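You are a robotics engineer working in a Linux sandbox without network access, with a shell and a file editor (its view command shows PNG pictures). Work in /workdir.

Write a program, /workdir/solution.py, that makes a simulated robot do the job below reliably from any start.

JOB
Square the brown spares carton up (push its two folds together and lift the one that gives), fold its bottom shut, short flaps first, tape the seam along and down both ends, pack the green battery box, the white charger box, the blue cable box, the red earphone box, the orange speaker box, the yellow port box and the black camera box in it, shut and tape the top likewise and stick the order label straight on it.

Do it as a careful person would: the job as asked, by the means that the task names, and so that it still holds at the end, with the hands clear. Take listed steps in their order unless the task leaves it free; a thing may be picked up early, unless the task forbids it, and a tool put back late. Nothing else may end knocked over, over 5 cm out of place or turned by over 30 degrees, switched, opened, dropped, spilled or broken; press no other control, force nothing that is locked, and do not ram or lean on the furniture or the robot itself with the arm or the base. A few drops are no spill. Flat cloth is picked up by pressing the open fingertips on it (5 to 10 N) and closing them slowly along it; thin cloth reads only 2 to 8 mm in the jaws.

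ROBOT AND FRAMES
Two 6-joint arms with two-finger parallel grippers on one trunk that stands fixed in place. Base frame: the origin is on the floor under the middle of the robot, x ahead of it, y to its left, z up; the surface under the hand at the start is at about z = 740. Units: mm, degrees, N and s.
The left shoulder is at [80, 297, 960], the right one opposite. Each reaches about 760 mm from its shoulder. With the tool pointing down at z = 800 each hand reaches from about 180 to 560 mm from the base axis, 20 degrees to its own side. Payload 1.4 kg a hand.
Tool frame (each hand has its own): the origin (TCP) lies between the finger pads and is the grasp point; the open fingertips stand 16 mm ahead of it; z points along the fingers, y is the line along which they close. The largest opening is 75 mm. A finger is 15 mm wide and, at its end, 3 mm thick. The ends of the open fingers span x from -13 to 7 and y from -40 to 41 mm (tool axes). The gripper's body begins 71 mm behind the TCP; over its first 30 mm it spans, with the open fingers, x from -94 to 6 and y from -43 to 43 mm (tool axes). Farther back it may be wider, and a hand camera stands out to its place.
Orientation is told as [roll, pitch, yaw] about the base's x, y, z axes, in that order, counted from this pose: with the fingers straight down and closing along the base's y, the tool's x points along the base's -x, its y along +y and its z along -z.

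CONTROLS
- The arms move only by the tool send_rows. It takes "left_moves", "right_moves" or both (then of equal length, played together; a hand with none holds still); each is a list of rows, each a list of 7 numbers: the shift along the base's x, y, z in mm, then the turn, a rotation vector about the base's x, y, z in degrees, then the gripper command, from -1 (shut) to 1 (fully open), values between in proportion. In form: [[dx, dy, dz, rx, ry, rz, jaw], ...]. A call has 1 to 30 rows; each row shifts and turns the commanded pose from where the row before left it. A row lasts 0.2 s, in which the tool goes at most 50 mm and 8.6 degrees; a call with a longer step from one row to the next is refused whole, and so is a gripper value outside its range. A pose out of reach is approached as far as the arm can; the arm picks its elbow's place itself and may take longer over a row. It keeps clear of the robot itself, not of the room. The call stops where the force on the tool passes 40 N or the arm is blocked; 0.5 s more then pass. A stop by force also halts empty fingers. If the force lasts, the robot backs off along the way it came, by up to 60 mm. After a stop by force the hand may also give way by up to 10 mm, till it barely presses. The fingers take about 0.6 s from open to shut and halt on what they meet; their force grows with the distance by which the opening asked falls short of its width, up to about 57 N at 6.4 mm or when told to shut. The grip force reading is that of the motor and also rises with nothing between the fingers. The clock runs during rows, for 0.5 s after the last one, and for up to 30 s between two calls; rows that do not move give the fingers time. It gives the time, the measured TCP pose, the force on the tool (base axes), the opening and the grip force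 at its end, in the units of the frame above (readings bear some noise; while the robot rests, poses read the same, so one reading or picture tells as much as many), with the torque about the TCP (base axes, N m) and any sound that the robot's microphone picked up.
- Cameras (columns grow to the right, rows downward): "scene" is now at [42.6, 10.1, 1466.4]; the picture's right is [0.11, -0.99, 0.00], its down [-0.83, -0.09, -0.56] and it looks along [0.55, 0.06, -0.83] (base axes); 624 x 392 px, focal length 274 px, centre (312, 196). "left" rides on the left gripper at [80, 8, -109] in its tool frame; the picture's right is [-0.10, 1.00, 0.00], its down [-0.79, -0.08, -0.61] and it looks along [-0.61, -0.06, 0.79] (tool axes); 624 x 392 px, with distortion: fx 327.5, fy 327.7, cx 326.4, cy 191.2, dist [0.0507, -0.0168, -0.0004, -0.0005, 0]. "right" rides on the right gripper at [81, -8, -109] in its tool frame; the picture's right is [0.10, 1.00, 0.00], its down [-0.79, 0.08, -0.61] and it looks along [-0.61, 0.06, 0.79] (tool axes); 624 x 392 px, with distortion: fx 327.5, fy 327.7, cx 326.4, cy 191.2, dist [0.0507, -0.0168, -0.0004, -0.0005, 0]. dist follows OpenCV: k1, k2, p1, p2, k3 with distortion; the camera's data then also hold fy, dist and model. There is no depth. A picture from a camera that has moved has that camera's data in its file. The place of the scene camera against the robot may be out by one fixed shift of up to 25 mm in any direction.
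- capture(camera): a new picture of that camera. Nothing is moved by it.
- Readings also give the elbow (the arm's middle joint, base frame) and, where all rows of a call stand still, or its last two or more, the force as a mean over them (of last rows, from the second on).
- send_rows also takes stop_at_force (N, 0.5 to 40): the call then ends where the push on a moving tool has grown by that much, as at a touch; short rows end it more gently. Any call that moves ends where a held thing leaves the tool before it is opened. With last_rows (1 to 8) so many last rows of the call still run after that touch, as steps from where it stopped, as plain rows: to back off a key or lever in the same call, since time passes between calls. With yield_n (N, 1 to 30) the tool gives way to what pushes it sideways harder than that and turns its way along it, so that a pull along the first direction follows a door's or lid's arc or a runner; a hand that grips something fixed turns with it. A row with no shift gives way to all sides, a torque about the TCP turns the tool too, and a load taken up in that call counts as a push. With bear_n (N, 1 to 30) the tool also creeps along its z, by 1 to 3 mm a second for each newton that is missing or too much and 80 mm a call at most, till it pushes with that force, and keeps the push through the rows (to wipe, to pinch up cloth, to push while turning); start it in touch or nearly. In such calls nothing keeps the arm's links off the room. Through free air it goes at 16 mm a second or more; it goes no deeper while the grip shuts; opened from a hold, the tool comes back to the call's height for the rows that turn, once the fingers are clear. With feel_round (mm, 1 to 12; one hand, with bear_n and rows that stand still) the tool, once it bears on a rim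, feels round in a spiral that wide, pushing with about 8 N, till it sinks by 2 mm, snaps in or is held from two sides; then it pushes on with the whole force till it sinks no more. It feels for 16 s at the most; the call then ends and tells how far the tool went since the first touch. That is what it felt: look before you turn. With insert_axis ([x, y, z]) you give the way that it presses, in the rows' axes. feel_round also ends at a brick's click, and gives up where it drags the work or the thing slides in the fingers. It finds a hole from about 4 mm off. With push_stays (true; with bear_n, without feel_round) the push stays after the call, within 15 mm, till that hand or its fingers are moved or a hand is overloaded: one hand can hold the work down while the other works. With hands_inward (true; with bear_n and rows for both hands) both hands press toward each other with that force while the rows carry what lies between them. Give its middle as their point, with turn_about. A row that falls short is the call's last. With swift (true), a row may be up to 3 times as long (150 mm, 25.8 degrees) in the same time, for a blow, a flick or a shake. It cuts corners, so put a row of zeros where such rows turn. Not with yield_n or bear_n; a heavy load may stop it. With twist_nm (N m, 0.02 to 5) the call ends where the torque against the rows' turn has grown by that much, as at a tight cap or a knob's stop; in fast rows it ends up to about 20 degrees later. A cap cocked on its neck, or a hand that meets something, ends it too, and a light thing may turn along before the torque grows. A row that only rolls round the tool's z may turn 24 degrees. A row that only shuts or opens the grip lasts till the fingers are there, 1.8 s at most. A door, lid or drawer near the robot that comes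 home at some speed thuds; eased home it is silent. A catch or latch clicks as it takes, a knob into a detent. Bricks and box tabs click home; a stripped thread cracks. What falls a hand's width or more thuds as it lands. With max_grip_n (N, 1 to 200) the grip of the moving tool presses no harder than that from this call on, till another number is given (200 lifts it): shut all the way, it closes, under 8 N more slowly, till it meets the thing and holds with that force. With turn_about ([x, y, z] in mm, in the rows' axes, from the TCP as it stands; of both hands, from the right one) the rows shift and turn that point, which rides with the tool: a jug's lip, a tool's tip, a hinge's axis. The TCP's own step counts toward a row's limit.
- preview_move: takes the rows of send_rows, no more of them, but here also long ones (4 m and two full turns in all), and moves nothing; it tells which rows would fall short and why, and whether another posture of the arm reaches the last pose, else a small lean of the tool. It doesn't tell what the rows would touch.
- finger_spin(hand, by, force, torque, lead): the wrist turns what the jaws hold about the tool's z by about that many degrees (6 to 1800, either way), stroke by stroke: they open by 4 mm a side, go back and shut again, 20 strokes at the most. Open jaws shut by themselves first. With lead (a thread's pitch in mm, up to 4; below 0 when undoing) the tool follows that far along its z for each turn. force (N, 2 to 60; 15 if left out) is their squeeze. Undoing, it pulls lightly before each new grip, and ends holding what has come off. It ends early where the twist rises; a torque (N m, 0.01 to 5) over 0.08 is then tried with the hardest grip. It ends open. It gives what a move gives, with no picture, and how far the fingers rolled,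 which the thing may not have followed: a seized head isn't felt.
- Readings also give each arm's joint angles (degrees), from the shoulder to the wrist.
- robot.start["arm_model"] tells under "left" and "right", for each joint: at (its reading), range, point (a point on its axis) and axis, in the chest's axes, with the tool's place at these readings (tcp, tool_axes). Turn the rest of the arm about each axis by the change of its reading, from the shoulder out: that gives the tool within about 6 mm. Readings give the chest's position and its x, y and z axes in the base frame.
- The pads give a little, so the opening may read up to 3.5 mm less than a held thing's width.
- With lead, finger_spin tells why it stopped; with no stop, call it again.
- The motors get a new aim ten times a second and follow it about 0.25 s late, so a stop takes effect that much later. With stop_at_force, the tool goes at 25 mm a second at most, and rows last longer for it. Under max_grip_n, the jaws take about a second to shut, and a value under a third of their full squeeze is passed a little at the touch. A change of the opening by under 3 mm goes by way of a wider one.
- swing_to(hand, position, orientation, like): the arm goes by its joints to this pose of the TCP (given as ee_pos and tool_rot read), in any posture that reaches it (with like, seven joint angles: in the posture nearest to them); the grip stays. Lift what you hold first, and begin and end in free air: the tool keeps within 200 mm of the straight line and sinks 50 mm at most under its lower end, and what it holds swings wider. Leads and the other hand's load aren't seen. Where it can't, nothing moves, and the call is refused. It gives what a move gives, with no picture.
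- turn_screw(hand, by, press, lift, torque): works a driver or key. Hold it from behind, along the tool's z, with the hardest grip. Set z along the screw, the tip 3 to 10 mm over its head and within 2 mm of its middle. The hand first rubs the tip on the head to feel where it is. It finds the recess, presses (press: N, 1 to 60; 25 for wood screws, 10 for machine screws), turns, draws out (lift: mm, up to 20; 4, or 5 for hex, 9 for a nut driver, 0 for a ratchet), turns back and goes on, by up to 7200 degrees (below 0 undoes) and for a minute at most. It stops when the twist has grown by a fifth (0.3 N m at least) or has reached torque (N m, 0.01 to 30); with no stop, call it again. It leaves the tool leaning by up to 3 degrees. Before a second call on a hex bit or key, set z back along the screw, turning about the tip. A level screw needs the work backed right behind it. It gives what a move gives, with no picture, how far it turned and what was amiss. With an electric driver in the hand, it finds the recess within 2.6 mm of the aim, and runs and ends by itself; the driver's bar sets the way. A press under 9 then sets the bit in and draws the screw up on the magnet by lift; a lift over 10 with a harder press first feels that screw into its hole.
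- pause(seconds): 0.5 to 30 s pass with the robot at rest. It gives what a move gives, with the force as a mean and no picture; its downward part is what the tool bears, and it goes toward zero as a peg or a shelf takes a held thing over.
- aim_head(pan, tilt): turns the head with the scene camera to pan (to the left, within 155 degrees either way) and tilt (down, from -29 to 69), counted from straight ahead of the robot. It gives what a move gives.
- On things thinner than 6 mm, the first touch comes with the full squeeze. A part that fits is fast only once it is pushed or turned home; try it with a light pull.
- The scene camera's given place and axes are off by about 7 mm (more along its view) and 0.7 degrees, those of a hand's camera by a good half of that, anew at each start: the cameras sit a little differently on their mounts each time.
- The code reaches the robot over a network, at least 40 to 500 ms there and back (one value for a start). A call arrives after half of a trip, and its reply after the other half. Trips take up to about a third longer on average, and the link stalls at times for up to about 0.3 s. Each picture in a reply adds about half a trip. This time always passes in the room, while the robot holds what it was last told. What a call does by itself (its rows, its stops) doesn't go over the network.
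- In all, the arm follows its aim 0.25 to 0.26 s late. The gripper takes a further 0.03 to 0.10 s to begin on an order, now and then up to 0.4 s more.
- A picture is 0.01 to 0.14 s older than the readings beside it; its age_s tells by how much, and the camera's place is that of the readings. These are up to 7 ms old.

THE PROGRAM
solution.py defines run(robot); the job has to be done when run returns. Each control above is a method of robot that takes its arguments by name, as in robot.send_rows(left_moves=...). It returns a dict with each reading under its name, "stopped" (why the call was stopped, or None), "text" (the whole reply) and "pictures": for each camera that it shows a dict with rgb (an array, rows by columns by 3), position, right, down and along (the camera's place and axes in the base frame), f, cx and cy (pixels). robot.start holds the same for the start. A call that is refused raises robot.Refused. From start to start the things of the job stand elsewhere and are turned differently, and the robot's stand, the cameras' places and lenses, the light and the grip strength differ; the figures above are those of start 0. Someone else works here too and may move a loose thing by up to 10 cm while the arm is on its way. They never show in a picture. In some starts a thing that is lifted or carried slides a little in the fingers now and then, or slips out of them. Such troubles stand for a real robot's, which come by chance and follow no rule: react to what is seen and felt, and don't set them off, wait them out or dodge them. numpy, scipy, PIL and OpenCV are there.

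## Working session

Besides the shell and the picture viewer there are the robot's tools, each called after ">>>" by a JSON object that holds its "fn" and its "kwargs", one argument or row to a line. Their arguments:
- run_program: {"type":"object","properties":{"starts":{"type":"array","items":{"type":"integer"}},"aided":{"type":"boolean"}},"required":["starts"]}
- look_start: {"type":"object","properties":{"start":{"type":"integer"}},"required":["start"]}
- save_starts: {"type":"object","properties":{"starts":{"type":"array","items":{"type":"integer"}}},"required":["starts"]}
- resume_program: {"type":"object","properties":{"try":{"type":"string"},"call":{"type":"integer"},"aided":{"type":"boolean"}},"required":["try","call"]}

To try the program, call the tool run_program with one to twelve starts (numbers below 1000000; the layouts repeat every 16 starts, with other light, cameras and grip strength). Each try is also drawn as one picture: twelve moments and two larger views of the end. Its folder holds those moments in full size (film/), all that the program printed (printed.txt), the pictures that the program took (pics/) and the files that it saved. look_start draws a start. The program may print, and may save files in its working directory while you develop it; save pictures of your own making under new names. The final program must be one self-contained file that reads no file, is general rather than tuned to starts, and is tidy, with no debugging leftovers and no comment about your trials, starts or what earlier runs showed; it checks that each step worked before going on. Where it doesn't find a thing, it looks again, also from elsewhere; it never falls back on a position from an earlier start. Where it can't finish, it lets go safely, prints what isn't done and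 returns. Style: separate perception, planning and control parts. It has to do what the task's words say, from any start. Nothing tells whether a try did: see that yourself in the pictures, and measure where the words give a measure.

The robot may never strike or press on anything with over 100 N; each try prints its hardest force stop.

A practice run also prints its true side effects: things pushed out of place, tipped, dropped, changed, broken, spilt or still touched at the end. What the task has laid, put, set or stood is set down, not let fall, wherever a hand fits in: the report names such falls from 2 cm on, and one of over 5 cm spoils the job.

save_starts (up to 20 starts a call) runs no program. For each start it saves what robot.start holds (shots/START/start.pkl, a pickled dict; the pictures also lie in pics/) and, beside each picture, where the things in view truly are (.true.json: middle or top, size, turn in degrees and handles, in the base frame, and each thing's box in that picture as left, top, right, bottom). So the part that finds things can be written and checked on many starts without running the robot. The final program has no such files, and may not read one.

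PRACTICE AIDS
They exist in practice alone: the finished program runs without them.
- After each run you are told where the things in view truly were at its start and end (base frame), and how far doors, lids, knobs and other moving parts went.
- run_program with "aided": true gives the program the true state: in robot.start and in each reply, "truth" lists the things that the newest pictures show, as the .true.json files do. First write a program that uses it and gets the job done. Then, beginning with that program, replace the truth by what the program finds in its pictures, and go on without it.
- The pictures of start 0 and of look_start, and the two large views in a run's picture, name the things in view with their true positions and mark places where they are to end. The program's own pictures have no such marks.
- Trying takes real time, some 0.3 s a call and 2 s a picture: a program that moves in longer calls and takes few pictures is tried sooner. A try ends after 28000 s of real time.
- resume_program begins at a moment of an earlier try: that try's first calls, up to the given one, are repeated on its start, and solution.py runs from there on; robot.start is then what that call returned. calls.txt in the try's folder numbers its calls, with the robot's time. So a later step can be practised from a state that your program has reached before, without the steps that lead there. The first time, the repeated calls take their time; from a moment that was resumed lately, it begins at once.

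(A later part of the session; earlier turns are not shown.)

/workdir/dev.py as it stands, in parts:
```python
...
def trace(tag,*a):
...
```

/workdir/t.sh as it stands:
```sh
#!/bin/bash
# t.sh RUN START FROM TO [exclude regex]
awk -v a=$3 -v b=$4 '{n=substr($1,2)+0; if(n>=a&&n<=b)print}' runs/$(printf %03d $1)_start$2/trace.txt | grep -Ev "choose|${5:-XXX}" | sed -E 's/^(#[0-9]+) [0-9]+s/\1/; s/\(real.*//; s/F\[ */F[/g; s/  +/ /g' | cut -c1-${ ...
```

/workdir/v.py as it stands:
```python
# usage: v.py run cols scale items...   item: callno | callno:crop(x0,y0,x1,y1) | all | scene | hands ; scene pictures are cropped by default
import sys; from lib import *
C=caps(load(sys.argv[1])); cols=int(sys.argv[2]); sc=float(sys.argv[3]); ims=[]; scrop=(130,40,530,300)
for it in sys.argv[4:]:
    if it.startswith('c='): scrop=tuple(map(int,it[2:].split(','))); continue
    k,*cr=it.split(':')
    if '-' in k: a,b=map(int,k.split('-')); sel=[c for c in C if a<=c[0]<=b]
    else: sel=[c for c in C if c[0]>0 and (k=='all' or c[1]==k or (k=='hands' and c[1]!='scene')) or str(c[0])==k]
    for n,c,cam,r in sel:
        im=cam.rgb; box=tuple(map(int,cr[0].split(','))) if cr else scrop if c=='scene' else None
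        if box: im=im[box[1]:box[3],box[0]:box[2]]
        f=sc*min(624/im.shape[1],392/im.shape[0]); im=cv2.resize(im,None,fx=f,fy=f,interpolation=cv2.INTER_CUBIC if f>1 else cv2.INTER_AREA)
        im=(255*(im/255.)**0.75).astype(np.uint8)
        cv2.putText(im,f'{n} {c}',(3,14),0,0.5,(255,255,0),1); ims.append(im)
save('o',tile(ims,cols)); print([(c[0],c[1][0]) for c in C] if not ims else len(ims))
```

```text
truly, at the start (base frame, mm): brown spares carton middle [420.0, -19.0, 742.0], turned -111.0 degrees; green battery box middle [414.0, 179.0, 749.0], turned -13.0 degrees; brown spares carton inside top [378.0, -3.0, 828.0], turned -111.0 degrees; white charger box middle [275.0, 161.0, 757.0], turned 94.0 degrees; blue cable box middle [539.0, 227.0, 752.0], turned 122.0 degrees; red earphone box middle [274.0, 308.0, 754.0], turned -176.0 degrees; orange speaker box middle [556.0, 314.0, 753.0], turned 78.0 degrees; yellow port box middle [325.0, -331.0, 750.0], turned -60.0 degrees; black camera box middle [428.0, 282.0, 751.0], turned 16.0 degrees; order label middle [635.0, -394.0, 815.0], turned -132.0 degrees; brown spares carton left bottom flap middle [348.0, 46.0, 749.0], turned to 0.0 degrees (shut 90.0, open 0.0); brown spares carton back bottom flap middle [272.0, -145.0, 752.0], turned to 0.0 degrees (shut 90.0, open 0.0); brown spares carton back wall middle [360.0, -178.0, 752.0], turned to 178.0 degrees (shut 90.0, open 0.0); brown spares carton front bottom flap middle [332.0, 14.0, 742.0], turned to 0.0 degrees (shut 90.0, open 0.0); brown spares carton left wall middle [432.0, 14.0, 749.0], turned to 2.0 degrees (shut 90.0, open 0.0); brown spares carton back top flap middle [448.0, -211.0, 752.0], turned to 0.0 degrees (shut 90.0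, open 0.0)
truly, at the end (base frame, mm): brown spares carton middle [455.0, 51.0, 792.0], turned -41.0 degrees; order label middle [402.0, -76.0, 845.0], turned -130.0 degrees; brown spares carton back top flap middle [373.0, -51.0, 843.0], turned to 90.2 degrees (shut 90.0, open 0.0); brown spares carton left top flap middle [341.0, 35.0, 839.0], turned to 89.9 degrees (shut 90.0, open 0.0); brown spares carton back wall middle [345.0, -83.0, 792.0], turned to 91.2 degrees (shut 90.0, open 0.0); red tape gun middle [395.0, -403.0, 769.0], turned 6.0 degrees; brown spares carton left wall middle [308.0, 63.0, 792.0], turned to 88.8 degrees (shut 90.0, open 0.0); brown spares carton right top flap middle [459.0, -68.0, 839.0], turned to 89.9 degrees (shut 90.0, open 0.0); brown spares carton front top flap middle [427.0, 18.0, 843.0], turned to 90.2 degrees (shut 90.0, open 0.0); brown spares carton right wall middle [493.0, -96.0, 792.0], turned to 88.8 degrees (shut 90.0, open 0.0)
truly, parts that move: brown spares carton left bottom flap turns from 90 (shut) to 0 (open) degrees: 0 at the start, 0 to 145.9 on the way, 89.7 at the end; brown spares carton back bottom flap turns from 90 (shut) to 0 (open) degrees: 0 at the start, -1.5 to 90.3 on the way, 90 at the end; brown spares carton back wall turns from 90 (shut) to 0 (open) degrees: 178 at the start, 45 to 178 on the way, 91.2 at the end; brown spares carton front bottom flap turns from 90 (shut) to 0 (open) degrees: 0 at the start, -1.5 to 90.3 on the way, 90 at the end; brown spares carton left wall turns from 90 (shut) to 0 (open) degrees: 2 at the start, 2 to 135 on the way, 88.8 at the end; brown spares carton back top flap turns from 90 (shut) to 0 (open) degrees: 0 at the start, -2.1 to 90.3 on the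 way, 90.2 at the end; brown spares carton left top flap turns from 90 (shut) to 0 (open) degrees: 0 at the start, -1.5 to 145.9 on the way, 89.9 at the end; brown spares carton front top flap turns from 90 (shut) to 0 (open) degrees: 0 at the start, 0 to 90.3 on the way, 90.2 at the end
The order is packed, taped and labelled.
#493 1140s end real 989 cpu 18

start 103: the program ran to its end; ended at 1216 s after 596 calls; force stops 0; side effects: none; picture: runs/081_start103/film.png
truly, at the start (base frame, mm): brown spares carton middle [523.0, -87.0, 742.0], turned -100.0 degrees; green battery box middle [547.0, 227.0, 749.0], turned 51.0 degrees; brown spares carton inside top [479.0, -79.0, 828.0], turned -100.0 degrees; white charger box middle [379.0, 130.0, 757.0], turned 167.0 degrees; blue cable box middle [722.0, -102.0, 752.0], turned 53.0 degrees; red earphone box middle [421.0, 231.0, 754.0], turned -140.0 degrees; orange speaker box middle [678.0, 191.0, 753.0], turned 149.0 degrees; yellow port box middle [480.0, -414.0, 750.0], turned -116.0 degrees; black camera box middle [743.0, 35.0, 751.0], turned 151.0 degrees; order label middle [779.0, -458.0, 815.0], turned -147.0 degrees; brown spares carton back bottom flap middle [400.0, -237.0, 752.0], turned to 0.0 degrees (shut 90.0, open 0.0); brown spares carton right bottom flap middle [398.0, -272.0, 745.0], turned to -0.0 degrees (shut 90.0, open 0.0); brown spares carton back wall middle [492.0, -254.0, 752.0], turned to 178.0 degrees (shut 90.0, open 0.0); brown spares carton left bottom flap middle [441.0, -36.0, 749.0], turned to 0.0 degrees (shut 90.0, open 0.0); brown spares carton front bottom flap middle [431.0, -70.0, 742.0], turned to 0.0 degrees (shut 90.0, open 0.0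); brown spares carton back top flap middle [585.0, -271.0, 752.0], turned to 0.0 degrees (shut 90.0, open 0.0)
truly, at the end (base frame, mm): brown spares carton middle [527.0, 51.0, 792.0], turned -32.0 degrees; order label middle [456.0, -56.0, 845.0], turned -122.0 degrees; brown spares carton back top flap middle [460.0, -61.0, 843.0], turned to 90.2 degrees (shut 90.0, open 0.0); brown spares carton back wall middle [437.0, -98.0, 792.0], turned to 91.4 degrees (shut 90.0, open 0.0); brown spares carton left top flap middle [416.0, 20.0, 839.0], turned to 89.9 degrees (shut 90.0, open 0.0); brown spares carton left wall middle [379.0, 42.0, 792.0], turned to 88.6 degrees (shut 90.0, open 0.0); brown spares carton right top flap middle [548.0, -66.0, 839.0], turned to 89.9 degrees (shut 90.0, open 0.0); brown spares carton front top flap middle [504.0, 15.0, 843.0], turned to 90.2 degrees (shut 90.0, open 0.0)
truly, parts that move: brown spares carton back bottom flap turns from 90 (shut) to 0 (open) degrees: 0 at the start, 0 to 90.3 on the way, 90 at the end; brown spares carton right bottom flap turns from 90 (shut) to 0 (open) degrees: -0 at the start, -0 to 145.3 on the way, 89.7 at the end; brown spares carton back wall turns from 90 (shut) to 0 (open) degrees: 178 at the start, 45 to 178 on the way, 91.4 at the end; brown spares carton left bottom flap turns from 90 (shut) to 0 (open) degrees: 0 at the start, 0 to 145.1 on the way, 89.7 at the end; brown spares carton front bottom flap turns from 90 (shut) to 0 (open) degrees: 0 at the start, -0.6 to 90.3 on the way, 90 at the end; brown spares carton back top flap turns from 90 (shut) to 0 (open) degrees: 0 at the start, -0.8 to 90.3 on the way, 90.2 at the end; brown spares carton left wall turns from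 90 (shut) to 0 (open) degrees: 2 at the start, 2 to 135 on the way, 88.6 at the end; brown spares carton left top flap turns from 90 (shut) to 0 (open) degrees: 0 at the start, 0 to 141.3 on the way, 89.9 at the end
Drawing back, as a move of the right hand leads out of its reach.
Drawing back, as the carton has moved.
The order is packed, taped and labelled.
#596 1215s end real 1033 cpu 21

start 110: the program ran to its end; ended at 1226 s after 513 calls; force stops 0; side effects: none; picture: runs/081_start110/film.png
truly, at the start (base frame, mm): brown spares carton middle [384.0, 27.0, 742.0], turned -89.0 degrees; green battery box middle [382.0, 243.0, 749.0], turned -172.0 degrees; brown spares carton inside top [339.0, 26.0, 828.0], turned -89.0 degrees; white charger box middle [529.0, 246.0, 757.0], turned -84.0 degrees; blue cable box middle [591.0, 34.0, 752.0], turned 92.0 degrees; red earphone box middle [274.0, 233.0, 754.0], turned -178.0 degrees; orange speaker box middle [591.0, 138.0, 753.0], turned 133.0 degrees; yellow port box middle [309.0, -320.0, 750.0], turned -91.0 degrees; black camera box middle [527.0, 343.0, 751.0], turned 163.0 degrees; order label middle [663.0, -357.0, 815.0], turned -122.0 degrees; brown spares carton back bottom flap middle [294.0, -145.0, 752.0], turned to 0.0 degrees (shut 90.0, open 0.0); brown spares carton back wall middle [387.0, -143.0, 752.0], turned to 178.0 degrees (shut 90.0, open 0.0); brown spares carton left bottom flap middle [293.0, 60.0, 749.0], turned to 0.0 degrees (shut 90.0, open 0.0); brown spares carton front bottom flap middle [290.0, 25.0, 742.0], turned to 0.0 degrees (shut 90.0, open 0.0); brown spares carton left wall middle [383.0, 62.0, 749.0], turned to 2.0 degrees (shut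 90.0, open 0.0); brown spares carton back top flap middle [481.0, -141.0, 752.0], turned to 0.0 degrees (shut 90.0, open 0.0)
truly, at the end (base frame, mm): brown spares carton middle [455.0, 58.0, 792.0], turned -28.0 degrees; order label middle [410.0, -64.0, 845.0], turned -118.0 degrees; brown spares carton back top flap middle [397.0, -59.0, 843.0], turned to 90.2 degrees (shut 90.0, open 0.0); red tape gun middle [400.0, -357.0, 769.0], turned 6.0 degrees; brown spares carton back wall middle [377.0, -97.0, 792.0], turned to 91.4 degrees (shut 90.0, open 0.0); brown spares carton left top flap middle [347.0, 18.0, 839.0], turned to 90.0 degrees (shut 90.0, open 0.0); brown spares carton left wall middle [308.0, 37.0, 792.0], turned to 88.6 degrees (shut 90.0, open 0.0); brown spares carton front top flap middle [435.0, 20.0, 843.0], turned to 90.2 degrees (shut 90.0, open 0.0); brown spares carton right top flap middle [485.0, -58.0, 839.0], turned to 90.0 degrees (shut 90.0, open 0.0); brown spares carton back bottom flap middle [397.0, -59.0, 742.0], turned to 90.0 degrees (shut 90.0, open 0.0)
truly, parts that move: brown spares carton back bottom flap turns from 90 (shut) to 0 (open) degrees: 0 at the start, -0.3 to 90.3 on the way, 90 at the end; brown spares carton back wall turns from 90 (shut) to 0 (open) degrees: 178 at the start, 45 to 178 on the way, 91.4 at the end; brown spares carton left bottom flap turns from 90 (shut) to 0 (open) degrees: 0 at the start, 0 to 146.8 on the way, 89.7 at the end; brown spares carton front bottom flap turns from 90 (shut) to 0 (open) degrees: 0 at the start, -0.3 to 90.3 on the way, 90 at the end; brown spares carton left wall turns from 90 (shut) to 0 (open) degrees: 2 at the start, 2 to 135 on the way, 88.6 at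 the end; brown spares carton back top flap turns from 90 (shut) to 0 (open) degrees: 0 at the start, -0.9 to 90.3 on the way, 90.2 at the end; brown spares carton left top flap turns from 90 (shut) to 0 (open) degrees: 0 at the start, -1.5 to 145.9 on the way, 90 at the end; brown spares carton front top flap turns from 90 (shut) to 0 (open) degrees: 0 at the start, 0 to 90.3 on the way, 90.2 at the end
The order is packed, taped and labelled.
#513 1225s end real 1061 cpu 18

start 111: the program ran to its end; ended at 1014 s after 458 calls; force stops 0; side effects: none; picture: runs/081_start111/film.png
truly, at the start (base frame, mm): brown spares carton middle [442.0, 14.0, 742.0], turned -76.0 degrees; green battery box middle [480.0, 229.0, 749.0], turned -152.0 degrees; brown spares carton inside top [398.0, 3.0, 828.0], turned -76.0 degrees; white charger box middle [363.0, 198.0, 757.0], turned -40.0 degrees; blue cable box middle [599.0, 231.0, 752.0], turned -86.0 degrees; red earphone box middle [333.0, 285.0, 754.0], turned -99.0 degrees; orange speaker box middle [536.0, 362.0, 753.0], turned -75.0 degrees; yellow port box middle [345.0, -327.0, 750.0], turned -100.0 degrees; black camera box middle [421.0, 325.0, 751.0], turned 45.0 degrees; order label middle [748.0, -350.0, 815.0], turned -127.0 degrees; brown spares carton front bottom flap middle [351.0, -9.0, 742.0], turned to 0.0 degrees (shut 90.0, open 0.0); brown spares carton back bottom flap middle [393.0, -174.0, 752.0], turned to 0.0 degrees (shut 90.0, open 0.0); brown spares carton left bottom flap middle [346.0, 26.0, 749.0], turned to 0.0 degrees (shut 90.0, open 0.0); brown spares carton left wall middle [433.0, 48.0, 749.0], turned to 2.0 degrees (shut 90.0, open 0.0); brown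 spares carton back wall middle [484.0, -151.0, 752.0], turned to 178.0 degrees (shut 90.0, open 0.0); brown spares carton left top flap middle [520.0, 70.0, 749.0], turned to 0.0 degrees (shut 90.0, open 0.0)
truly, at the end (base frame, mm): brown spares carton middle [470.0, 58.0, 792.0], turned -28.0 degrees; order label middle [429.0, -70.0, 845.0], turned -118.0 degrees; brown spares carton back top flap middle [412.0, -59.0, 843.0], turned to 90.2 degrees (shut 90.0, open 0.0); brown spares carton back wall middle [392.0, -97.0, 792.0], turned to 91.4 degrees (shut 90.0, open 0.0); brown spares carton left top flap middle [362.0, 18.0, 839.0], turned to 90.0 degrees (shut 90.0, open 0.0); red tape gun middle [446.0, -356.0, 769.0], turned 5.0 degrees; brown spares carton left wall middle [323.0, 37.0, 792.0], turned to 88.6 degrees (shut 90.0, open 0.0); brown spares carton front top flap middle [450.0, 20.0, 843.0], turned to 90.2 degrees (shut 90.0, open 0.0); brown spares carton right top flap middle [500.0, -57.0, 839.0], turned to 90.0 degrees (shut 90.0, open 0.0)
truly, parts that move: brown spares carton front bottom flap turns from 90 (shut) to 0 (open) degrees: 0 at the start, -1 to 90.3 on the way, 90 at the end; brown spares carton back bottom flap turns from 90 (shut) to 0 (open) degrees: 0 at the start, -0.6 to 90.3 on the way, 90 at the end; brown spares carton left bottom flap turns from 90 (shut) to 0 (open) degrees: 0 at the start, 0 to 145.3 on the way, 89.7 at the end; brown spares carton left wall turns from 90 (shut) to 0 (open) degrees: 2 at the start, 2 to 135 on the way, 88.6 at the end; brown spares carton back wall turns from 90 (shut) to 0 (open) degrees: 178 at the start, 45 to 178 on the way, 91.4 at the end; brown spares carton left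 top flap turns from 90 (shut) to 0 (open) degrees: 0 at the start, -2 to 145.9 on the way, 90 at the end; brown spares carton front top flap turns from 90 (shut) to 0 (open) degrees: 0 at the start, 0 to 90.3 on the way, 90.2 at the end; brown spares carton back top flap turns from 90 (shut) to 0 (open) degrees: 0 at the start, -1.3 to 90.3 on the way, 90.2 at the end
The order is packed, taped and labelled.
#458 1013s end real 862 cpu 17

start 112: the program ran to its end; ended at 1150 s after 589 calls; force stops 0; side effects: none; picture: runs/081_start112/film.png
truly, at the start (base frame, mm): brown spares carton middle [473.0, 75.0, 742.0], turned -93.0 degrees; green battery box middle [448.0, 280.0, 749.0], turned 18.0 degrees; brown spares carton inside top [428.0, 78.0, 828.0], turned -93.0 degrees; white charger box middle [670.0, 267.0, 757.0], turned -80.0 degrees; blue cable box middle [664.0, 361.0, 752.0], turned 154.0 degrees; red earphone box middle [353.0, 334.0, 754.0], turned -74.0 degrees; orange speaker box middle [561.0, 253.0, 753.0], turned -110.0 degrees; yellow port box middle [396.0, -295.0, 750.0], turned -60.0 degrees; black camera box middle [667.0, 99.0, 751.0], turned -27.0 degrees; order label middle [728.0, -385.0, 815.0], turned -133.0 degrees; brown spares carton back bottom flap middle [370.0, -89.0, 752.0], turned to 0.0 degrees (shut 90.0, open 0.0); brown spares carton back wall middle [464.0, -94.0, 752.0], turned to 178.0 degrees (shut 90.0, open 0.0); brown spares carton front bottom flap middle [379.0, 80.0, 742.0], turned to 0.0 degrees (shut 90.0, open 0.0); brown spares carton left bottom flap middle [385.0, 115.0, 749.0], turned to 0.0 degrees (shut 90.0, open 0.0); brown spares carton back top flap middle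 [558.0, -99.0, 752.0], turned to 0.0 degrees (shut 90.0, open 0.0); brown spares carton left wall middle [475.0, 111.0, 749.0], turned to 2.0 degrees (shut 90.0, open 0.0)
truly, at the end (base frame, mm): brown spares carton middle [478.0, 51.0, 792.0], turned -32.0 degrees; order label middle [429.0, -71.0, 845.0], turned -122.0 degrees; brown spares carton back top flap middle [412.0, -61.0, 843.0], turned to 90.2 degrees (shut 90.0, open 0.0); brown spares carton back wall middle [389.0, -98.0, 792.0], turned to 91.2 degrees (shut 90.0, open 0.0); brown spares carton left top flap middle [368.0, 19.0, 839.0], turned to 90.0 degrees (shut 90.0, open 0.0); brown spares carton left wall middle [330.0, 41.0, 792.0], turned to 88.8 degrees (shut 90.0, open 0.0); brown spares carton right top flap middle [500.0, -66.0, 839.0], turned to 90.0 degrees (shut 90.0, open 0.0); brown spares carton front top flap middle [456.0, 15.0, 843.0], turned to 90.2 degrees (shut 90.0, open 0.0); red tape gun middle [502.0, -356.0, 769.0], turned 5.0 degrees
truly, parts that move: brown spares carton back bottom flap turns from 90 (shut) to 0 (open) degrees: 0 at the start, -1.5 to 90.3 on the way, 90 at the end; brown spares carton back wall turns from 90 (shut) to 0 (open) degrees: 178 at the start, 45 to 178 on the way, 91.2 at the end; brown spares carton front bottom flap turns from 90 (shut) to 0 (open) degrees: 0 at the start, -1.5 to 90.3 on the way, 90 at the end; brown spares carton left bottom flap turns from 90 (shut) to 0 (open) degrees: 0 at the start, -1.1 to 147.9 on the way, 89.7 at the end; brown spares carton back top flap turns from 90 (shut) to 0 (open) degrees: 0 at the start, -1.5 to 90.3 on the way, 90.2 at the end; brown spares carton left wall turns from 90 (shut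) to 0 (open) degrees: 2 at the start, 2 to 135 on the way, 88.8 at the end; brown spares carton left top flap turns from 90 (shut) to 0 (open) degrees: 0 at the start, -3 to 145.9 on the way, 90 at the end; brown spares carton front top flap turns from 90 (shut) to 0 (open) degrees: 0 at the start, 0 to 90.3 on the way, 90.2 at the end
Drawing back, as the right hand has missed its grasp.
#309 618s !! heard: thud | stopped in row 12 (right hand): the held thing left the tool; the commanded pose is now the measured one
Drawing back, as stopped in row 12 (right hand): the held thing left the tool; the commanded pose is now the measured one.
#392 769s !! stopped in row 5 (left hand): the held thing left the tool; the commanded pose is now the measured one
Drawing back, as stopped in row 5 (left hand): the held thing left the tool; the commanded pose is now the measured one.
The order is packed, taped and labelled.
#589 1150s end real 999 cpu 19

start 114: the program ran to its end; ended at 1271 s after 505 calls; force stops 0; side effects: none; picture: runs/081_start114/film.png
truly, at the start (base frame, mm): brown spares carton middle [448.0, 99.0, 742.0], turned -99.0 degrees; green battery box middle [677.0, -11.0, 749.0], turned 13.0 degrees; brown spares carton inside top [404.0, 106.0, 828.0], turned -99.0 degrees; white charger box middle [407.0, 331.0, 757.0], turned -91.0 degrees; blue cable box middle [658.0, 340.0, 752.0], turned 179.0 degrees; red earphone box middle [370.0, 406.0, 754.0], turned 90.0 degrees; orange speaker box middle [528.0, 292.0, 753.0], turned 143.0 degrees; yellow port box middle [375.0, -242.0, 750.0], turned -109.0 degrees; black camera box middle [571.0, 376.0, 751.0], turned -139.0 degrees; order label middle [737.0, -326.0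, 815.0], turned -131.0 degrees; brown spares carton back bottom flap middle [329.0, -55.0, 752.0], turned to 0.0 degrees (shut 90.0, open 0.0); brown spares carton back wall middle [422.0, -69.0, 752.0], turned to 178.0 degrees (shut 90.0, open 0.0); brown spares carton left bottom flap middle [364.0, 148.0, 749.0], turned to 0.0 degrees (shut 90.0, open 0.0); brown spares carton front bottom flap middle [355.0, 113.0, 742.0], turned to 0.0 degrees (shut 90.0, open 0.0); brown spares carton left wall middle [453.0, 134.0, 749.0], turned to 2.0 degrees (shut 90.0, open 0.0); brown spares carton back top flap middle [515.0, -83.0, 752.0], turned to 0.0 degrees (shut 90.0, open 0.0)
truly, at the end (base frame, mm): brown spares carton middle [485.0, 96.0, 792.0], turned -32.0 degrees; order label middle [439.0, -22.0, 845.0], turned -122.0 degrees; brown spares carton left top flap middle [375.0, 64.0, 839.0], turned to 90.0 degrees (shut 90.0, open 0.0); brown spares carton left wall middle [338.0, 86.0, 792.0], turned to 88.5 degrees (shut 90.0, open 0.0); brown spares carton front top flap middle [462.0, 60.0, 843.0], turned to 90.2 degrees (shut 90.0, open 0.0); brown spares carton back top flap middle [420.0, -17.0, 843.0], turned to 90.2 degrees (shut 90.0, open 0.0); brown spares carton back wall middle [397.0, -53.0, 792.0], turned to 91.5 degrees (shut 90.0, open 0.0); red tape gun middle [500.0, -304.0, 769.0], turned 5.0 degrees; brown spares carton right top flap middle [507.0, -21.0, 839.0], turned to 90.0 degrees (shut 90.0, open 0.0)
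truly, parts that move: brown spares carton back bottom flap turns from 90 (shut) to 0 (open) degrees: 0 at the start, 0 to 90.3 on the way, 90 at the end; brown spares carton back wall turns from 90 (shut) to 0 (open) degrees: 178 at the start, 45 to 178 on the way, 91.5 at the end; brown spares carton left bottom flap turns from 90 (shut) to 0 (open) degrees: 0 at the start, 0 to 150.3 on the way, 89.7 at the end; brown spares carton front bottom flap turns from 90 (shut) to 0 (open) degrees: 0 at the start, -0.6 to 90.3 on the way, 90 at the end; brown spares carton left wall turns from 90 (shut) to 0 (open) degrees: 2 at the start, 2 to 135 on the way, 88.5 at the end; brown spares carton back top flap turns from 90 (shut) to 0 (open) degrees: 0 at the start, -1 to 90.3 on the way, 90.2 at the end; brown spares carton left top flap turns from 90 (shut) to 0 (open) degrees: 0 at the start, -0.6 to 145.9 on the way, 90 at the end; brown spares carton front top flap turns from 90 (shut) to 0 (open) degrees: 0 at the start, 0 to 90.3 on the way, 90.2 at the end
The order is packed, taped and labelled.
#505 1270s end real 1050 cpu 17

start 115: the program ran to its end; ended at 1163 s after 572 calls; force stops 0; side effects: none; picture: runs/081_start115/film.png
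truly, at the start (base frame, mm): brown spares carton middle [438.0, -83.0, 742.0], turned -75.0 degrees; green battery box middle [665.0, 106.0, 749.0], turned -22.0 degrees; brown spares carton inside top [395.0, -95.0, 828.0], turned -75.0 degrees; white charger box middle [424.0, 133.0, 757.0], turned -151.0 degrees; blue cable box middle [422.0, 255.0, 752.0], turned 6.0 degrees; red earphone box middle [501.0, 237.0, 754.0], turned 18.0 degrees; orange speaker box middle [559.0, 123.0, 753.0], turned 28.0 degrees; yellow port box middle [307.0, -421.0, 750.0], turned -62.0 degrees; black camera box middle [314.0, 229.0, 751.0], turned 8.0 degrees; order label middle [682.0, -482.0, 815.0], turned -143.0 degrees; brown spares carton back bottom flap middle [391.0, -272.0, 752.0], turned to 0.0 degrees (shut 90.0, open 0.0); brown spares carton front bottom flap middle [347.0, -107.0, 742.0], turned to 0.0 degrees (shut 90.0, open 0.0); brown spares carton left bottom flap middle [342.0, -72.0, 749.0], turned to 0.0 degrees (shut 90.0, open 0.0); brown spares carton back wall middle [482.0, -247.0, 752.0], turned to 178.0 degrees (shut 90.0, open 0.0); brown spares carton left wall middle [429.0, -49.0, 749.0], turned to 2.0 degrees (shut 90.0, open 0.0); open hand-over box middle [560.0, 450.0, 782.0], turned 0.0 degrees
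truly, at the end (base frame, mm): brown spares carton middle [450.0, 62.0, 792.0], turned -27.0 degrees; order label middle [411.0, -63.0, 845.0], turned -117.0 degrees; brown spares carton back top flap middle [394.0, -56.0, 843.0], turned to 90.2 degrees (shut 90.0, open 0.0); brown spares carton back wall middle [374.0, -94.0, 792.0], turned to 91.3 degrees (shut 90.0, open 0.0); brown spares carton left top flap middle [342.0, 21.0, 839.0], turned to 90.0 degrees (shut 90.0, open 0.0); brown spares carton left wall middle [304.0, 40.0, 792.0], turned to 88.7 degrees (shut 90.0, open 0.0); brown spares carton front top flap middle [430.0, 24.0, 843.0], turned to 90.2 degrees (shut 90.0, open 0.0); brown spares carton right top flap middle [482.0, -53.0, 839.0], turned to 90.0 degrees (shut 90.0, open 0.0); red tape gun middle [443.0, -457.0, 769.0], turned 5.0 degrees; brown spares carton back bottom flap middle [394.0, -56.0, 742.0], turned to 90.0 degrees (shut 90.0, open 0.0)
truly, parts that move: brown spares carton back bottom flap turns from 90 (shut) to 0 (open) degrees: 0 at the start, -1.5 to 90.3 on the way, 90 at the end; brown spares carton front bottom flap turns from 90 (shut) to 0 (open) degrees: 0 at the start, -1.5 to 90.3 on the way, 90 at the end; brown spares carton left bottom flap turns from 90 (shut) to 0 (open) degrees: 0 at the start, 0 to 149.8 on the way, 89.7 at the end; brown spares carton back wall turns from 90 (shut) to 0 (open) degrees: 178 at the start, 45 to 178 on the way, 91.3 at the end; brown spares carton left wall turns from 90 (shut) to 0 (open) degrees: 2 at the start, 2 to 135 on the way, 88.7 at the end; brown spares carton left top flap turns from 90 (shut) to 0 (open) degrees: 0 at the start, 0 to 145.9 on the way, 90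 at the end; brown spares carton front top flap turns from 90 (shut) to 0 (open) degrees: 0 at the start, 0 to 90.3 on the way, 90.2 at the end; brown spares carton back top flap turns from 90 (shut) to 0 (open) degrees: 0 at the start, -1.6 to 90.3 on the way, 90.2 at the end
Drawing back, as the left hand has missed its grasp.
The order is packed, taped and labelled.
#572 1163s end real 1037 cpu 20

start 118: the program ran to its end; ended at 1105 s after 505 calls; force stops 0; side effects: none; picture: runs/081_start118/film.png
truly, at the start (base frame, mm): brown spares carton middle [395.0, 74.0, 742.0], turned -92.0 degrees; green battery box middle [420.0, 323.0, 749.0], turned 61.0 degrees; brown spares carton inside top [351.0, 76.0, 828.0], turned -92.0 degrees; white charger box middle [292.0, 290.0, 757.0], turned -71.0 degrees; blue cable box middle [575.0, 249.0, 752.0], turned 171.0 degrees; red earphone box middle [258.0, 402.0, 754.0], turned -28.0 degrees; orange speaker box middle [539.0, 353.0, 753.0], turned -30.0 degrees; yellow port box middle [265.0, -277.0, 750.0], turned -89.0 degrees; black camera box middle [398.0, 413.0, 751.0], turned 1.0 degrees; order label middle [645.0, -331.0, 815.0], turned -124.0 degrees; brown spares carton back bottom flap middle [295.0, -92.0, 752.0], turned to 0.0 degrees (shut 90.0, open 0.0); brown spares carton front bottom flap middle [301.0, 78.0, 742.0], turned to 0.0 degrees (shut 90.0, open 0.0); brown spares carton back wall middle [388.0, -96.0, 752.0], turned to 178.0 degrees (shut 90.0, open 0.0); brown spares carton left bottom flap middle [307.0, 113.0, 749.0], turned to 0.0 degrees (shut 90.0, open 0.0); brown spares carton left wall middle [397.0, 109.0, 749.0], turned to 2.0 degrees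 (shut 90.0, open 0.0); brown spares carton back top flap middle [482.0, -99.0, 752.0], turned to 0.0 degrees (shut 90.0, open 0.0)
truly, at the end (base frame, mm): brown spares carton middle [468.0, 98.0, 792.0], turned -29.0 degrees; order label middle [426.0, -24.0, 845.0], turned -119.0 degrees; brown spares carton left top flap middle [358.0, 60.0, 839.0], turned to 90.0 degrees (shut 90.0, open 0.0); red tape gun middle [403.0, -308.0, 769.0], turned 5.0 degrees; brown spares carton left wall middle [320.0, 80.0, 792.0], turned to 89.4 degrees (shut 90.0, open 0.0); brown spares carton front top flap middle [447.0, 60.0, 843.0], turned to 90.2 degrees (shut 90.0, open 0.0); brown spares carton back top flap middle [406.0, -17.0, 843.0], turned to 90.3 degrees (shut 90.0, open 0.0); brown spares carton back wall middle [385.0, -55.0, 792.0], turned to 90.6 degrees (shut 90.0, open 0.0); brown spares carton right top flap middle [495.0, -17.0, 839.0], turned to 90.0 degrees (shut 90.0, open 0.0)
truly, parts that move: brown spares carton back bottom flap turns from 90 (shut) to 0 (open) degrees: 0 at the start, -0.3 to 90.3 on the way, 90 at the end; brown spares carton front bottom flap turns from 90 (shut) to 0 (open) degrees: 0 at the start, -0.8 to 90.3 on the way, 90 at the end; brown spares carton back wall turns from 90 (shut) to 0 (open) degrees: 178 at the start, 45 to 178 on the way, 90.6 at the end; brown spares carton left bottom flap turns from 90 (shut) to 0 (open) degrees: 0 at the start, 0 to 149.4 on the way, 89.7 at the end; brown spares carton left wall turns from 90 (shut) to 0 (open) degrees: 2 at the start, 2 to 135 on the way, 89.4 at the end; brown spares carton back top flap turns from 90 (shut) to 0 (open) degrees: 0 at the start, -1.6 to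 90.3 on the way, 90.3 at the end; brown spares carton left top flap turns from 90 (shut) to 0 (open) degrees: 0 at the start, 0 to 145.9 on the way, 90 at the end; brown spares carton front top flap turns from 90 (shut) to 0 (open) degrees: 0 at the start, 0 to 90.3 on the way, 90.2 at the end
#295 658s !! the left forearm leant on something, up to 4 N
Drawing back, as the tape has torn.
The order is packed, taped and labelled.
#505 1105s end real 1013 cpu 18

start 122: the program ran to its end; ended at 1110 s after 534 calls; force stops 1, the hardest at 40 N; side effects: none; picture: runs/081_start122/film.png
truly, at the start (base frame, mm): brown spares carton middle [435.0, 95.0, 742.0], turned -90.0 degrees; green battery box middle [506.0, 274.0, 749.0], turned 47.0 degrees; brown spares carton inside top [390.0, 95.0, 828.0], turned -90.0 degrees; white charger box middle [635.0, 372.0, 757.0], turned 108.0 degrees; blue cable box middle [637.0, 126.0, 752.0], turned 145.0 degrees; red earphone box middle [317.0, 343.0, 754.0], turned -175.0 degrees; orange speaker box middle [418.0, 407.0, 753.0], turned 38.0 degrees; yellow port box middle [334.0, -258.0, 750.0], turned -87.0 degrees; black camera box middle [650.0, 221.0, 751.0], turned -41.0 degrees; brown spares carton back bottom flap middle [341.0, -75.0, 752.0], turned to 0.0 degrees (shut 90.0, open 0.0); brown spares carton back wall middle [435.0, -75.0, 752.0], turned to 178.0 degrees (shut 90.0, open 0.0); brown spares carton front bottom flap middle [341.0, 95.0, 742.0], turned to 0.0 degrees (shut 90.0, open 0.0); brown spares carton left bottom flap middle [345.0, 130.0, 749.0], turned to 0.0 degrees (shut 90.0, open 0.0); brown spares carton left wall middle [435.0, 130.0, 749.0],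 turned to 2.0 degrees (shut 90.0, open 0.0); brown spares carton back top flap middle [529.0, -75.0, 752.0], turned to 0.0 degrees (shut 90.0, open 0.0); brown spares carton left top flap middle [525.0, 130.0, 749.0], turned to 0.0 degrees (shut 90.0, open 0.0)
truly, at the end (base frame, mm): brown spares carton middle [470.0, 103.0, 792.0], turned -28.0 degrees; order label middle [428.0, -26.0, 845.0], turned -119.0 degrees; brown spares carton left top flap middle [362.0, 63.0, 839.0], turned to 90.0 degrees (shut 90.0, open 0.0); brown spares carton left wall middle [323.0, 83.0, 792.0], turned to 88.6 degrees (shut 90.0, open 0.0); brown spares carton front top flap middle [449.0, 65.0, 843.0], turned to 90.2 degrees (shut 90.0, open 0.0); red tape gun middle [446.0, -308.0, 769.0], turned 4.0 degrees; brown spares carton back top flap middle [412.0, -14.0, 843.0], turned to 90.3 degrees (shut 90.0, open 0.0); brown spares carton back wall middle [391.0, -52.0, 792.0], turned to 91.4 degrees (shut 90.0, open 0.0); brown spares carton right top flap middle [499.0, -13.0, 839.0], turned to 90.0 degrees (shut 90.0, open 0.0)
truly, parts that move: brown spares carton back bottom flap turns from 90 (shut) to 0 (open) degrees: 0 at the start, -1.5 to 90.3 on the way, 90 at the end; brown spares carton back wall turns from 90 (shut) to 0 (open) degrees: 178 at the start, 45 to 178 on the way, 91.4 at the end; brown spares carton front bottom flap turns from 90 (shut) to 0 (open) degrees: 0 at the start, -1.5 to 90.3 on the way, 90 at the end; brown spares carton left bottom flap turns from 90 (shut) to 0 (open) degrees: 0 at the start, 0 to 148.5 on the way, 89.7 at the end; brown spares carton left wall turns from 90 (shut) to 0 (open) degrees: 2 at the start, 2 to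 135 on the way, 88.6 at the end; brown spares carton back top flap turns from 90 (shut) to 0 (open) degrees: 0 at the start, -1.2 to 90.3 on the way, 90.3 at the end; brown spares carton left top flap turns from 90 (shut) to 0 (open) degrees: 0 at the start, -1.5 to 145.9 on the way, 90 at the end; brown spares carton front top flap turns from 90 (shut) to 0 (open) degrees: 0 at the start, 0 to 90.3 on the way, 90.2 at the end
#83 166s !! stopped in row 8 (right hand): the force on the tool passed its limit at 40 N (the readings are from after the stop); the commanded pose is now the measured one
Drawing back, as stopped in row 8 (right hand): the force on the tool passed its limit at 40 N (the readings are from after the stop); the commanded pose is now the measured one.
The order is packed, taped and labelled.
#534 1109s end real 961 cpu 19
```

```bash
cd /workdir && cat > sq.sh <<'E'
for r in runs/$1_*; do [ -f $r/trace.txt ] || continue; echo -n "${r#runs/}: " | sed 's/_start/_/'; grep -E "squeezed|failed the (fingers have slipped off|carton's fold)" $r/trace.txt | sed -E 's/.*squeezed ([-0-9.]+) +L\(miss\[[-0-9]+,([-0-9]+),.*R\(miss\[[-0-9]+,([-0-9]+),([-0-9]+)\].*/\1,\4|\2,\3/; s/.*failed the (f|c).*/FAIL\1/' | tr '\n' ' ' | cut -c1-130; echo; done
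E
sh sq.sh 081; W=170 ./t.sh 81 113 66 74; W=170 ./t.sh 81 122 76 84; grep -E " label" runs/081_start113/trace.txt | cut -c1-150; grep -B4 "leads out" runs/081_start103/trace.txt | cut -c1-170;  grep -B7 "has torn" runs/081_start118/trace.txt | cut -c1-170; for s in 123 112 115; do grep -B3 "missed its" runs/081_start$s/trace.txt | cut -c1-150; done
```

```text
081_100: 1.70,0|5,1 1.70,-14|15,-33 1.70,-15|16,-31 1.70,12|2,0 1.70,13|3,5 1.70,13|11,3 1.70,2|0,6 

081_103: 1.70,-2|4,5 4,-4|4,5 7,-6|4,5 8,-5|4,5 8,4|3,6 8,5|3,8 8,6|14,8 8,4|-2,13 

081_110: 1.70,-1|7,7 3,-2|7,7 5,-2|7,7 5,7|6,13 5,5|5,13 5,12|6,14 5,3|-1,12 

081_111: 1.70,0|7,7 1.70,2|6,2 1.70,5|5,7 1.70,10|9,9 1.70,5|-1,14 

081_112: 1.70,2|2,2 1.70,4|3,-17 1.70,11|3,-11 1.70,11|15,-10 1.70,18|5,18 

081_113: 1.70,-1|4,4 3,-3|4,4 5,-4|4,3 5,-1|2,-39 5,0|0,-40 1.70,-1|2,3 3,-2|2,3 5,-2|2,2 5,2|0,-4 5,5|-1,1 5,7|10,3 5,7|2,13 

081_114: 1.70,5|9,8 -1.24,5|9,8 -1.24,0|9,-13 -1.24,8|9,-8 -1.24,9|21,-8 -1.24,19|3,20 

081_115: 1.70,-2|2,-1 4,-4|2,-1 7,-4|1,-1 7,3|1,-6 7,4|0,-3 7,7|12,3 7,4|1,11 

081_118: 1.70,5|8,10 -1.32,6|8,11 -1.32,6|8,-8 -1.32,8|8,-9 -1.32,10|18,-8 -1.32,20|4,18 

081_122: 1.70,2|8,9 1.70,2|8,-12 1.70,5|7,-14 1.70,7|19,-11 1.70,18|2,16 1.70,11|1,3 1.70,15|0,10 1.70,16|0,20 1.70,22|-2,22 1.70,3|-4,11 

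081_123: 1.70,2|6,6 1.70,4|6,-12 1.70,9|6,-9 1.70,10|18,-8 1.70,18|3,18 

081_91: 1.70,5|7,9 -1.45,2|7,9 0.03,2|7,9 0.03,7|7,15 0.03,5|7,15 0.03,11|9,18 0.03,4|-1,11 

#68 squeezed 5 L(miss[-1,4,0] F[1.5 -6.6 -1.9] w0.0) R(miss[-3,3,-4] F[-1.6 5.1 2.3] w48.4)
#69 squeezed 5 L(miss[-1,2,0] F[1.5 -6.3 -2.8] w0.0) R(miss[19,-39,-1] F[-2.2 11.2 -3.3] w49.0)
#71 squeezed 5 L(miss[-1,0,0] F[1.6 -6. -2.8] w0.0) R(miss[22,-40,0] F[-2.1 11.3 -3.6] w49.0)
#73 !! stopped in row 17 (right hand): the arm was blocked (hand on something outside); the commanded pose is now the measured one
#73 failed stopped in row 17 (right hand): the arm was blocked (hand on something outside); the commanded pose is now the measured one
#77 squeezed 1.70 L(miss[-3,8,2] F[0.8 -7.9 -3.6] w0.1) R(miss[-1,9,2] F[-0.6 3.6 2.9] w48.1)
#78 squeezed 1.70 L(miss[-3,8,1] F[0.7 -7.4 -2.5] w0.1) R(miss[0,-12,2] F[1.1 8.5 -5.4] w48.4)
#79 squeezed 1.70 L(miss[-3,7,1] F[1.2 -6.8 -3.4] w0.1) R(miss[1,-14,5] F[1.6 8.3 -7. ] w48.3)
#80 squeezed 1.70 L(miss[-1,19,-8] F[1. -9.4 -2.8] w0.1) R(miss[0,-11,7] F[2. 8.1 -7.4] w48.2)
#81 squeezed 1.70 L(miss[0,2,-1] F[0.3 -3. 1. ] w0.1) R(miss[9,16,18] F[0.5 1.7 -5.4] w47.6)
#83 !! stopped in row 8 (right hand): the force on the tool passed its limit at 40 N (the readings are from after the stop); the commanded pose is now the measured one
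#83 failed stopped in row 8 (right hand): the force on the tool passed its limit at 40 N (the readings are from after the stop); the commanded pose is now the measured on
#33 70s label 0.91 1.00 [725,-431,815]/-30(e-3,1,0/-1)
#511 1009s == 20 stick the label on (real 867 cpu 17)
#515 1017s label 0.25 0.54 [727,-433,815]/-30(e-1,-2,0/0)
#515 1017s failed the label is not on its feeder
#529 1035s label 0.23 0.55 [727,-433,815]/-30(e-1,-2,0/0)
#529 1035s failed the label is not on its feeder
#543 1053s label 0.28 0.58 [727,-433,815]/-30(e-1,-1,0/0)
#543 1053s failed the label is not on its feeder
#557 1072s label 0.27 0.58 [727,-433,815]/-30(e-1,-1,0/0)
#557 1072s failed the label is not on its feeder
#99 215s carton 3 0.79 0.46 [515,-95,828] h-100 Z[1,0,0] a92 f[0,0,0,0] TRUE e[-2,1,0] r[0,0,-1] a93 
#99 215s == 4 stand the carton bottom up (real 159 cpu 6)
#99 215s choose left pinching (((-28 0 0) 240 -0.04) 30 -75 0) 11
#99 215s choose right pinching (((-28 0 0) 240 -0.04) 37 -70 -5) 14
#99 215s failed a move of the right hand leads out of its reach
#375 837s edge 117 2 28 R(miss[-2,-1,-2] F[ 0.3  0.2 -2.3] w22.0)
#376 838s edge 115 4 27 R(miss[1,-2,-2] F[-0.3 -0.1 -3.7] w22.0)
#377 839s edge 113 6 27 R(miss[3,-2,0] F[-0.4 -0.1 -5.7] w22.0)
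#377 839s stroke over r[117,0,11] F[-0.3 -0.3 -5.7] l[-48,19,5] F[  1.7   0.3 -14. ]
#378 841s !! heard: rip
#378 841s stroke on r[76,-5,11] F[-0.   0.8 -6.7] l[-48,18,5] F[  1.7   0.3 -14. ]
#381 851s !! heard: rip, snap
#381 851s failed the tape has torn
#258 587s == 11 pack the blue box (real 483 cpu 12)
#260 593s box (0.90 blu493,331(e-4,2,0/1))
#261 595s over L(miss[1,1,2] F[ 0.8 -0.1 -1.2] w62.7)
#264 603s failed the left hand has missed its grasp
#34 68s shifting yel400,-294(e4,2,0/0)
#36 74s box (0.92 yel396,-294(e0,1,0/1))
#37 76s over R(miss[1,-1,1] F[-0.3  0.  -0.5] w64.2)
#40 83s failed the right hand has missed its grasp
#347 702s == 13 pack the red box (real 596 cpu 14)
#350 710s box (0.85 red500,236(e1,0,0/-1))
#351 712s over L(miss[-1,2,3] F[-0.  -0.3 -0.5] w74.6)
#354 720s failed the left hand has missed its grasp
```

```bash
cd /workdir && for s in 123 112 115; do grep -A8 "missed its" runs/081_start$s/trace.txt | grep -E " box" | head -1| cut -c1-150; done; W=150 ./t.sh 81 118 379 470 'long|edge' | head -30; W=150 ./t.sh 81 118 288 297; python3 v.py 081_113 2 1.0 515 33
```

```text
#279 626s boxes (0.87 blu415,278(e1,-1,0/0))
#52 95s boxes (0.63 yel349,-326(e9,5,0/-76))
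#370 745s boxes (0.76 red502,232(e3,-3,0/1))
#381 !! heard: rip, snap
#381 failed the tape has torn
#390 lowered R(miss[-1,0,3] F[0.4 0.7 -1.7] w22.0)
#391 put (0 0 0) R(miss[0,6,6] F[0.4 0.2 -3.7] w22.0)
#400 carton 3 0.87 0.62 [425,23,792] h-27 Z[0,0,1] a89 f[90,90,90,90] TRUE e[-2,0,0] r[0,0,0] a89 bt90 ft90 lt90 rt90
#401 gun 1 0.79 0.92 0.88 [363,-290,769]/69(e-2,7,0/2)
#404 carton 3 0.88 0.61 [425,23,792] h-27 Z[0,0,1] a89 f[90,90,90,90] TRUE e[-2,0,0] r[0,0,0] a89 bt90 ft90 lt90 rt90
#406 taped (0.35 0.00 1.00)
#408 gun 1 0.79 0.93 0.88 [363,-290,769]/69(e-2,7,0/2)
#408 taping 10 0.34 20 (38 -20)
#410 check 0.84 0.84 [425,23,792] h-27 Z[0,0,1] a89 f[90,90,90,90] TRUE e[-2,0,0] r[0,0,0] a89 bb90 rb90 bt90 ft90 lt90 rt90
#415 held L(miss[1,-7,4] F[1.3 -0. -13.5] w37.9)
#418 gun 2 0.70 0.41 0.87 [358,-290,769]/70(e-7,7,0/3)
#419 over R(miss[0,-1,-1] F[0.2 0.7 -1. ] w48.3)
#421 took R(miss[0,-1,1] F[0.3 1.1 -2.1] w21.9) (22)
#424 stroke near r[142,-4,-53] F[0.3 0.2 0.4] l[-46,16,5] F[1.7 0.6 -14.2]
#425 !! heard: rip
#425 stroke stuck r[144,-2,-49] F[-5.7 -0.4 1. ] l[-46,17,5] F[4.7 0.4 -14.1]
#426 !! heard: rip
#427 !! heard: rip
#427 stroke up r[124,-5,7] F[-0.1 0.2 0.8] l[-46,16,5] F[1.9 0.6 -14.4]
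#432 !! heard: rip
#432 stroke over r[117,-2,10] F[-0.2 0.2 -6.1] l[-46,16,5] F[1.9 0.6 -14.4]
#433 !! heard: rip
#433 stroke on r[79,-6,9] F[-0.4 0.6 -6.1] l[-46,16,5] F[2.1 0.6 -14.6]
#436 !! heard: rip, rip, rip
#437 stroke out r[-145,-2,-15] F[-0.5 -0.3 0.9] l[9,59,4] F[0.3 0.1 -14.3]
#438 !! heard: rip, rip
#438 stroke down r[-132,-3,-42] F[4.6 -0.1 -0.8] l[9,58,3] F[-3.1 0.5 -13.7]
#439 !! heard: rip
#289 took L(miss[-1,0,0] F[-0.1 0. -0.3] w45.5) (46 62 46 34)
#291 check 0.67 0.67 [369,-19,792] h-90 Z[0,0,1] a88 f[18,6,-1,3] TRUE e[2,2,0] r[0,0,0] a89 fb90 lb90 lt6 rt12
#294 lowered L(miss[0,-2,1] F[-0. 0.3 0.2] w45.5)
#295 !! the left forearm leant on something, up to 4 N
#295 put (0 0 0) L(miss[1,-4,8] F[0.3 0.6 -2.7] w45.5)
2
```

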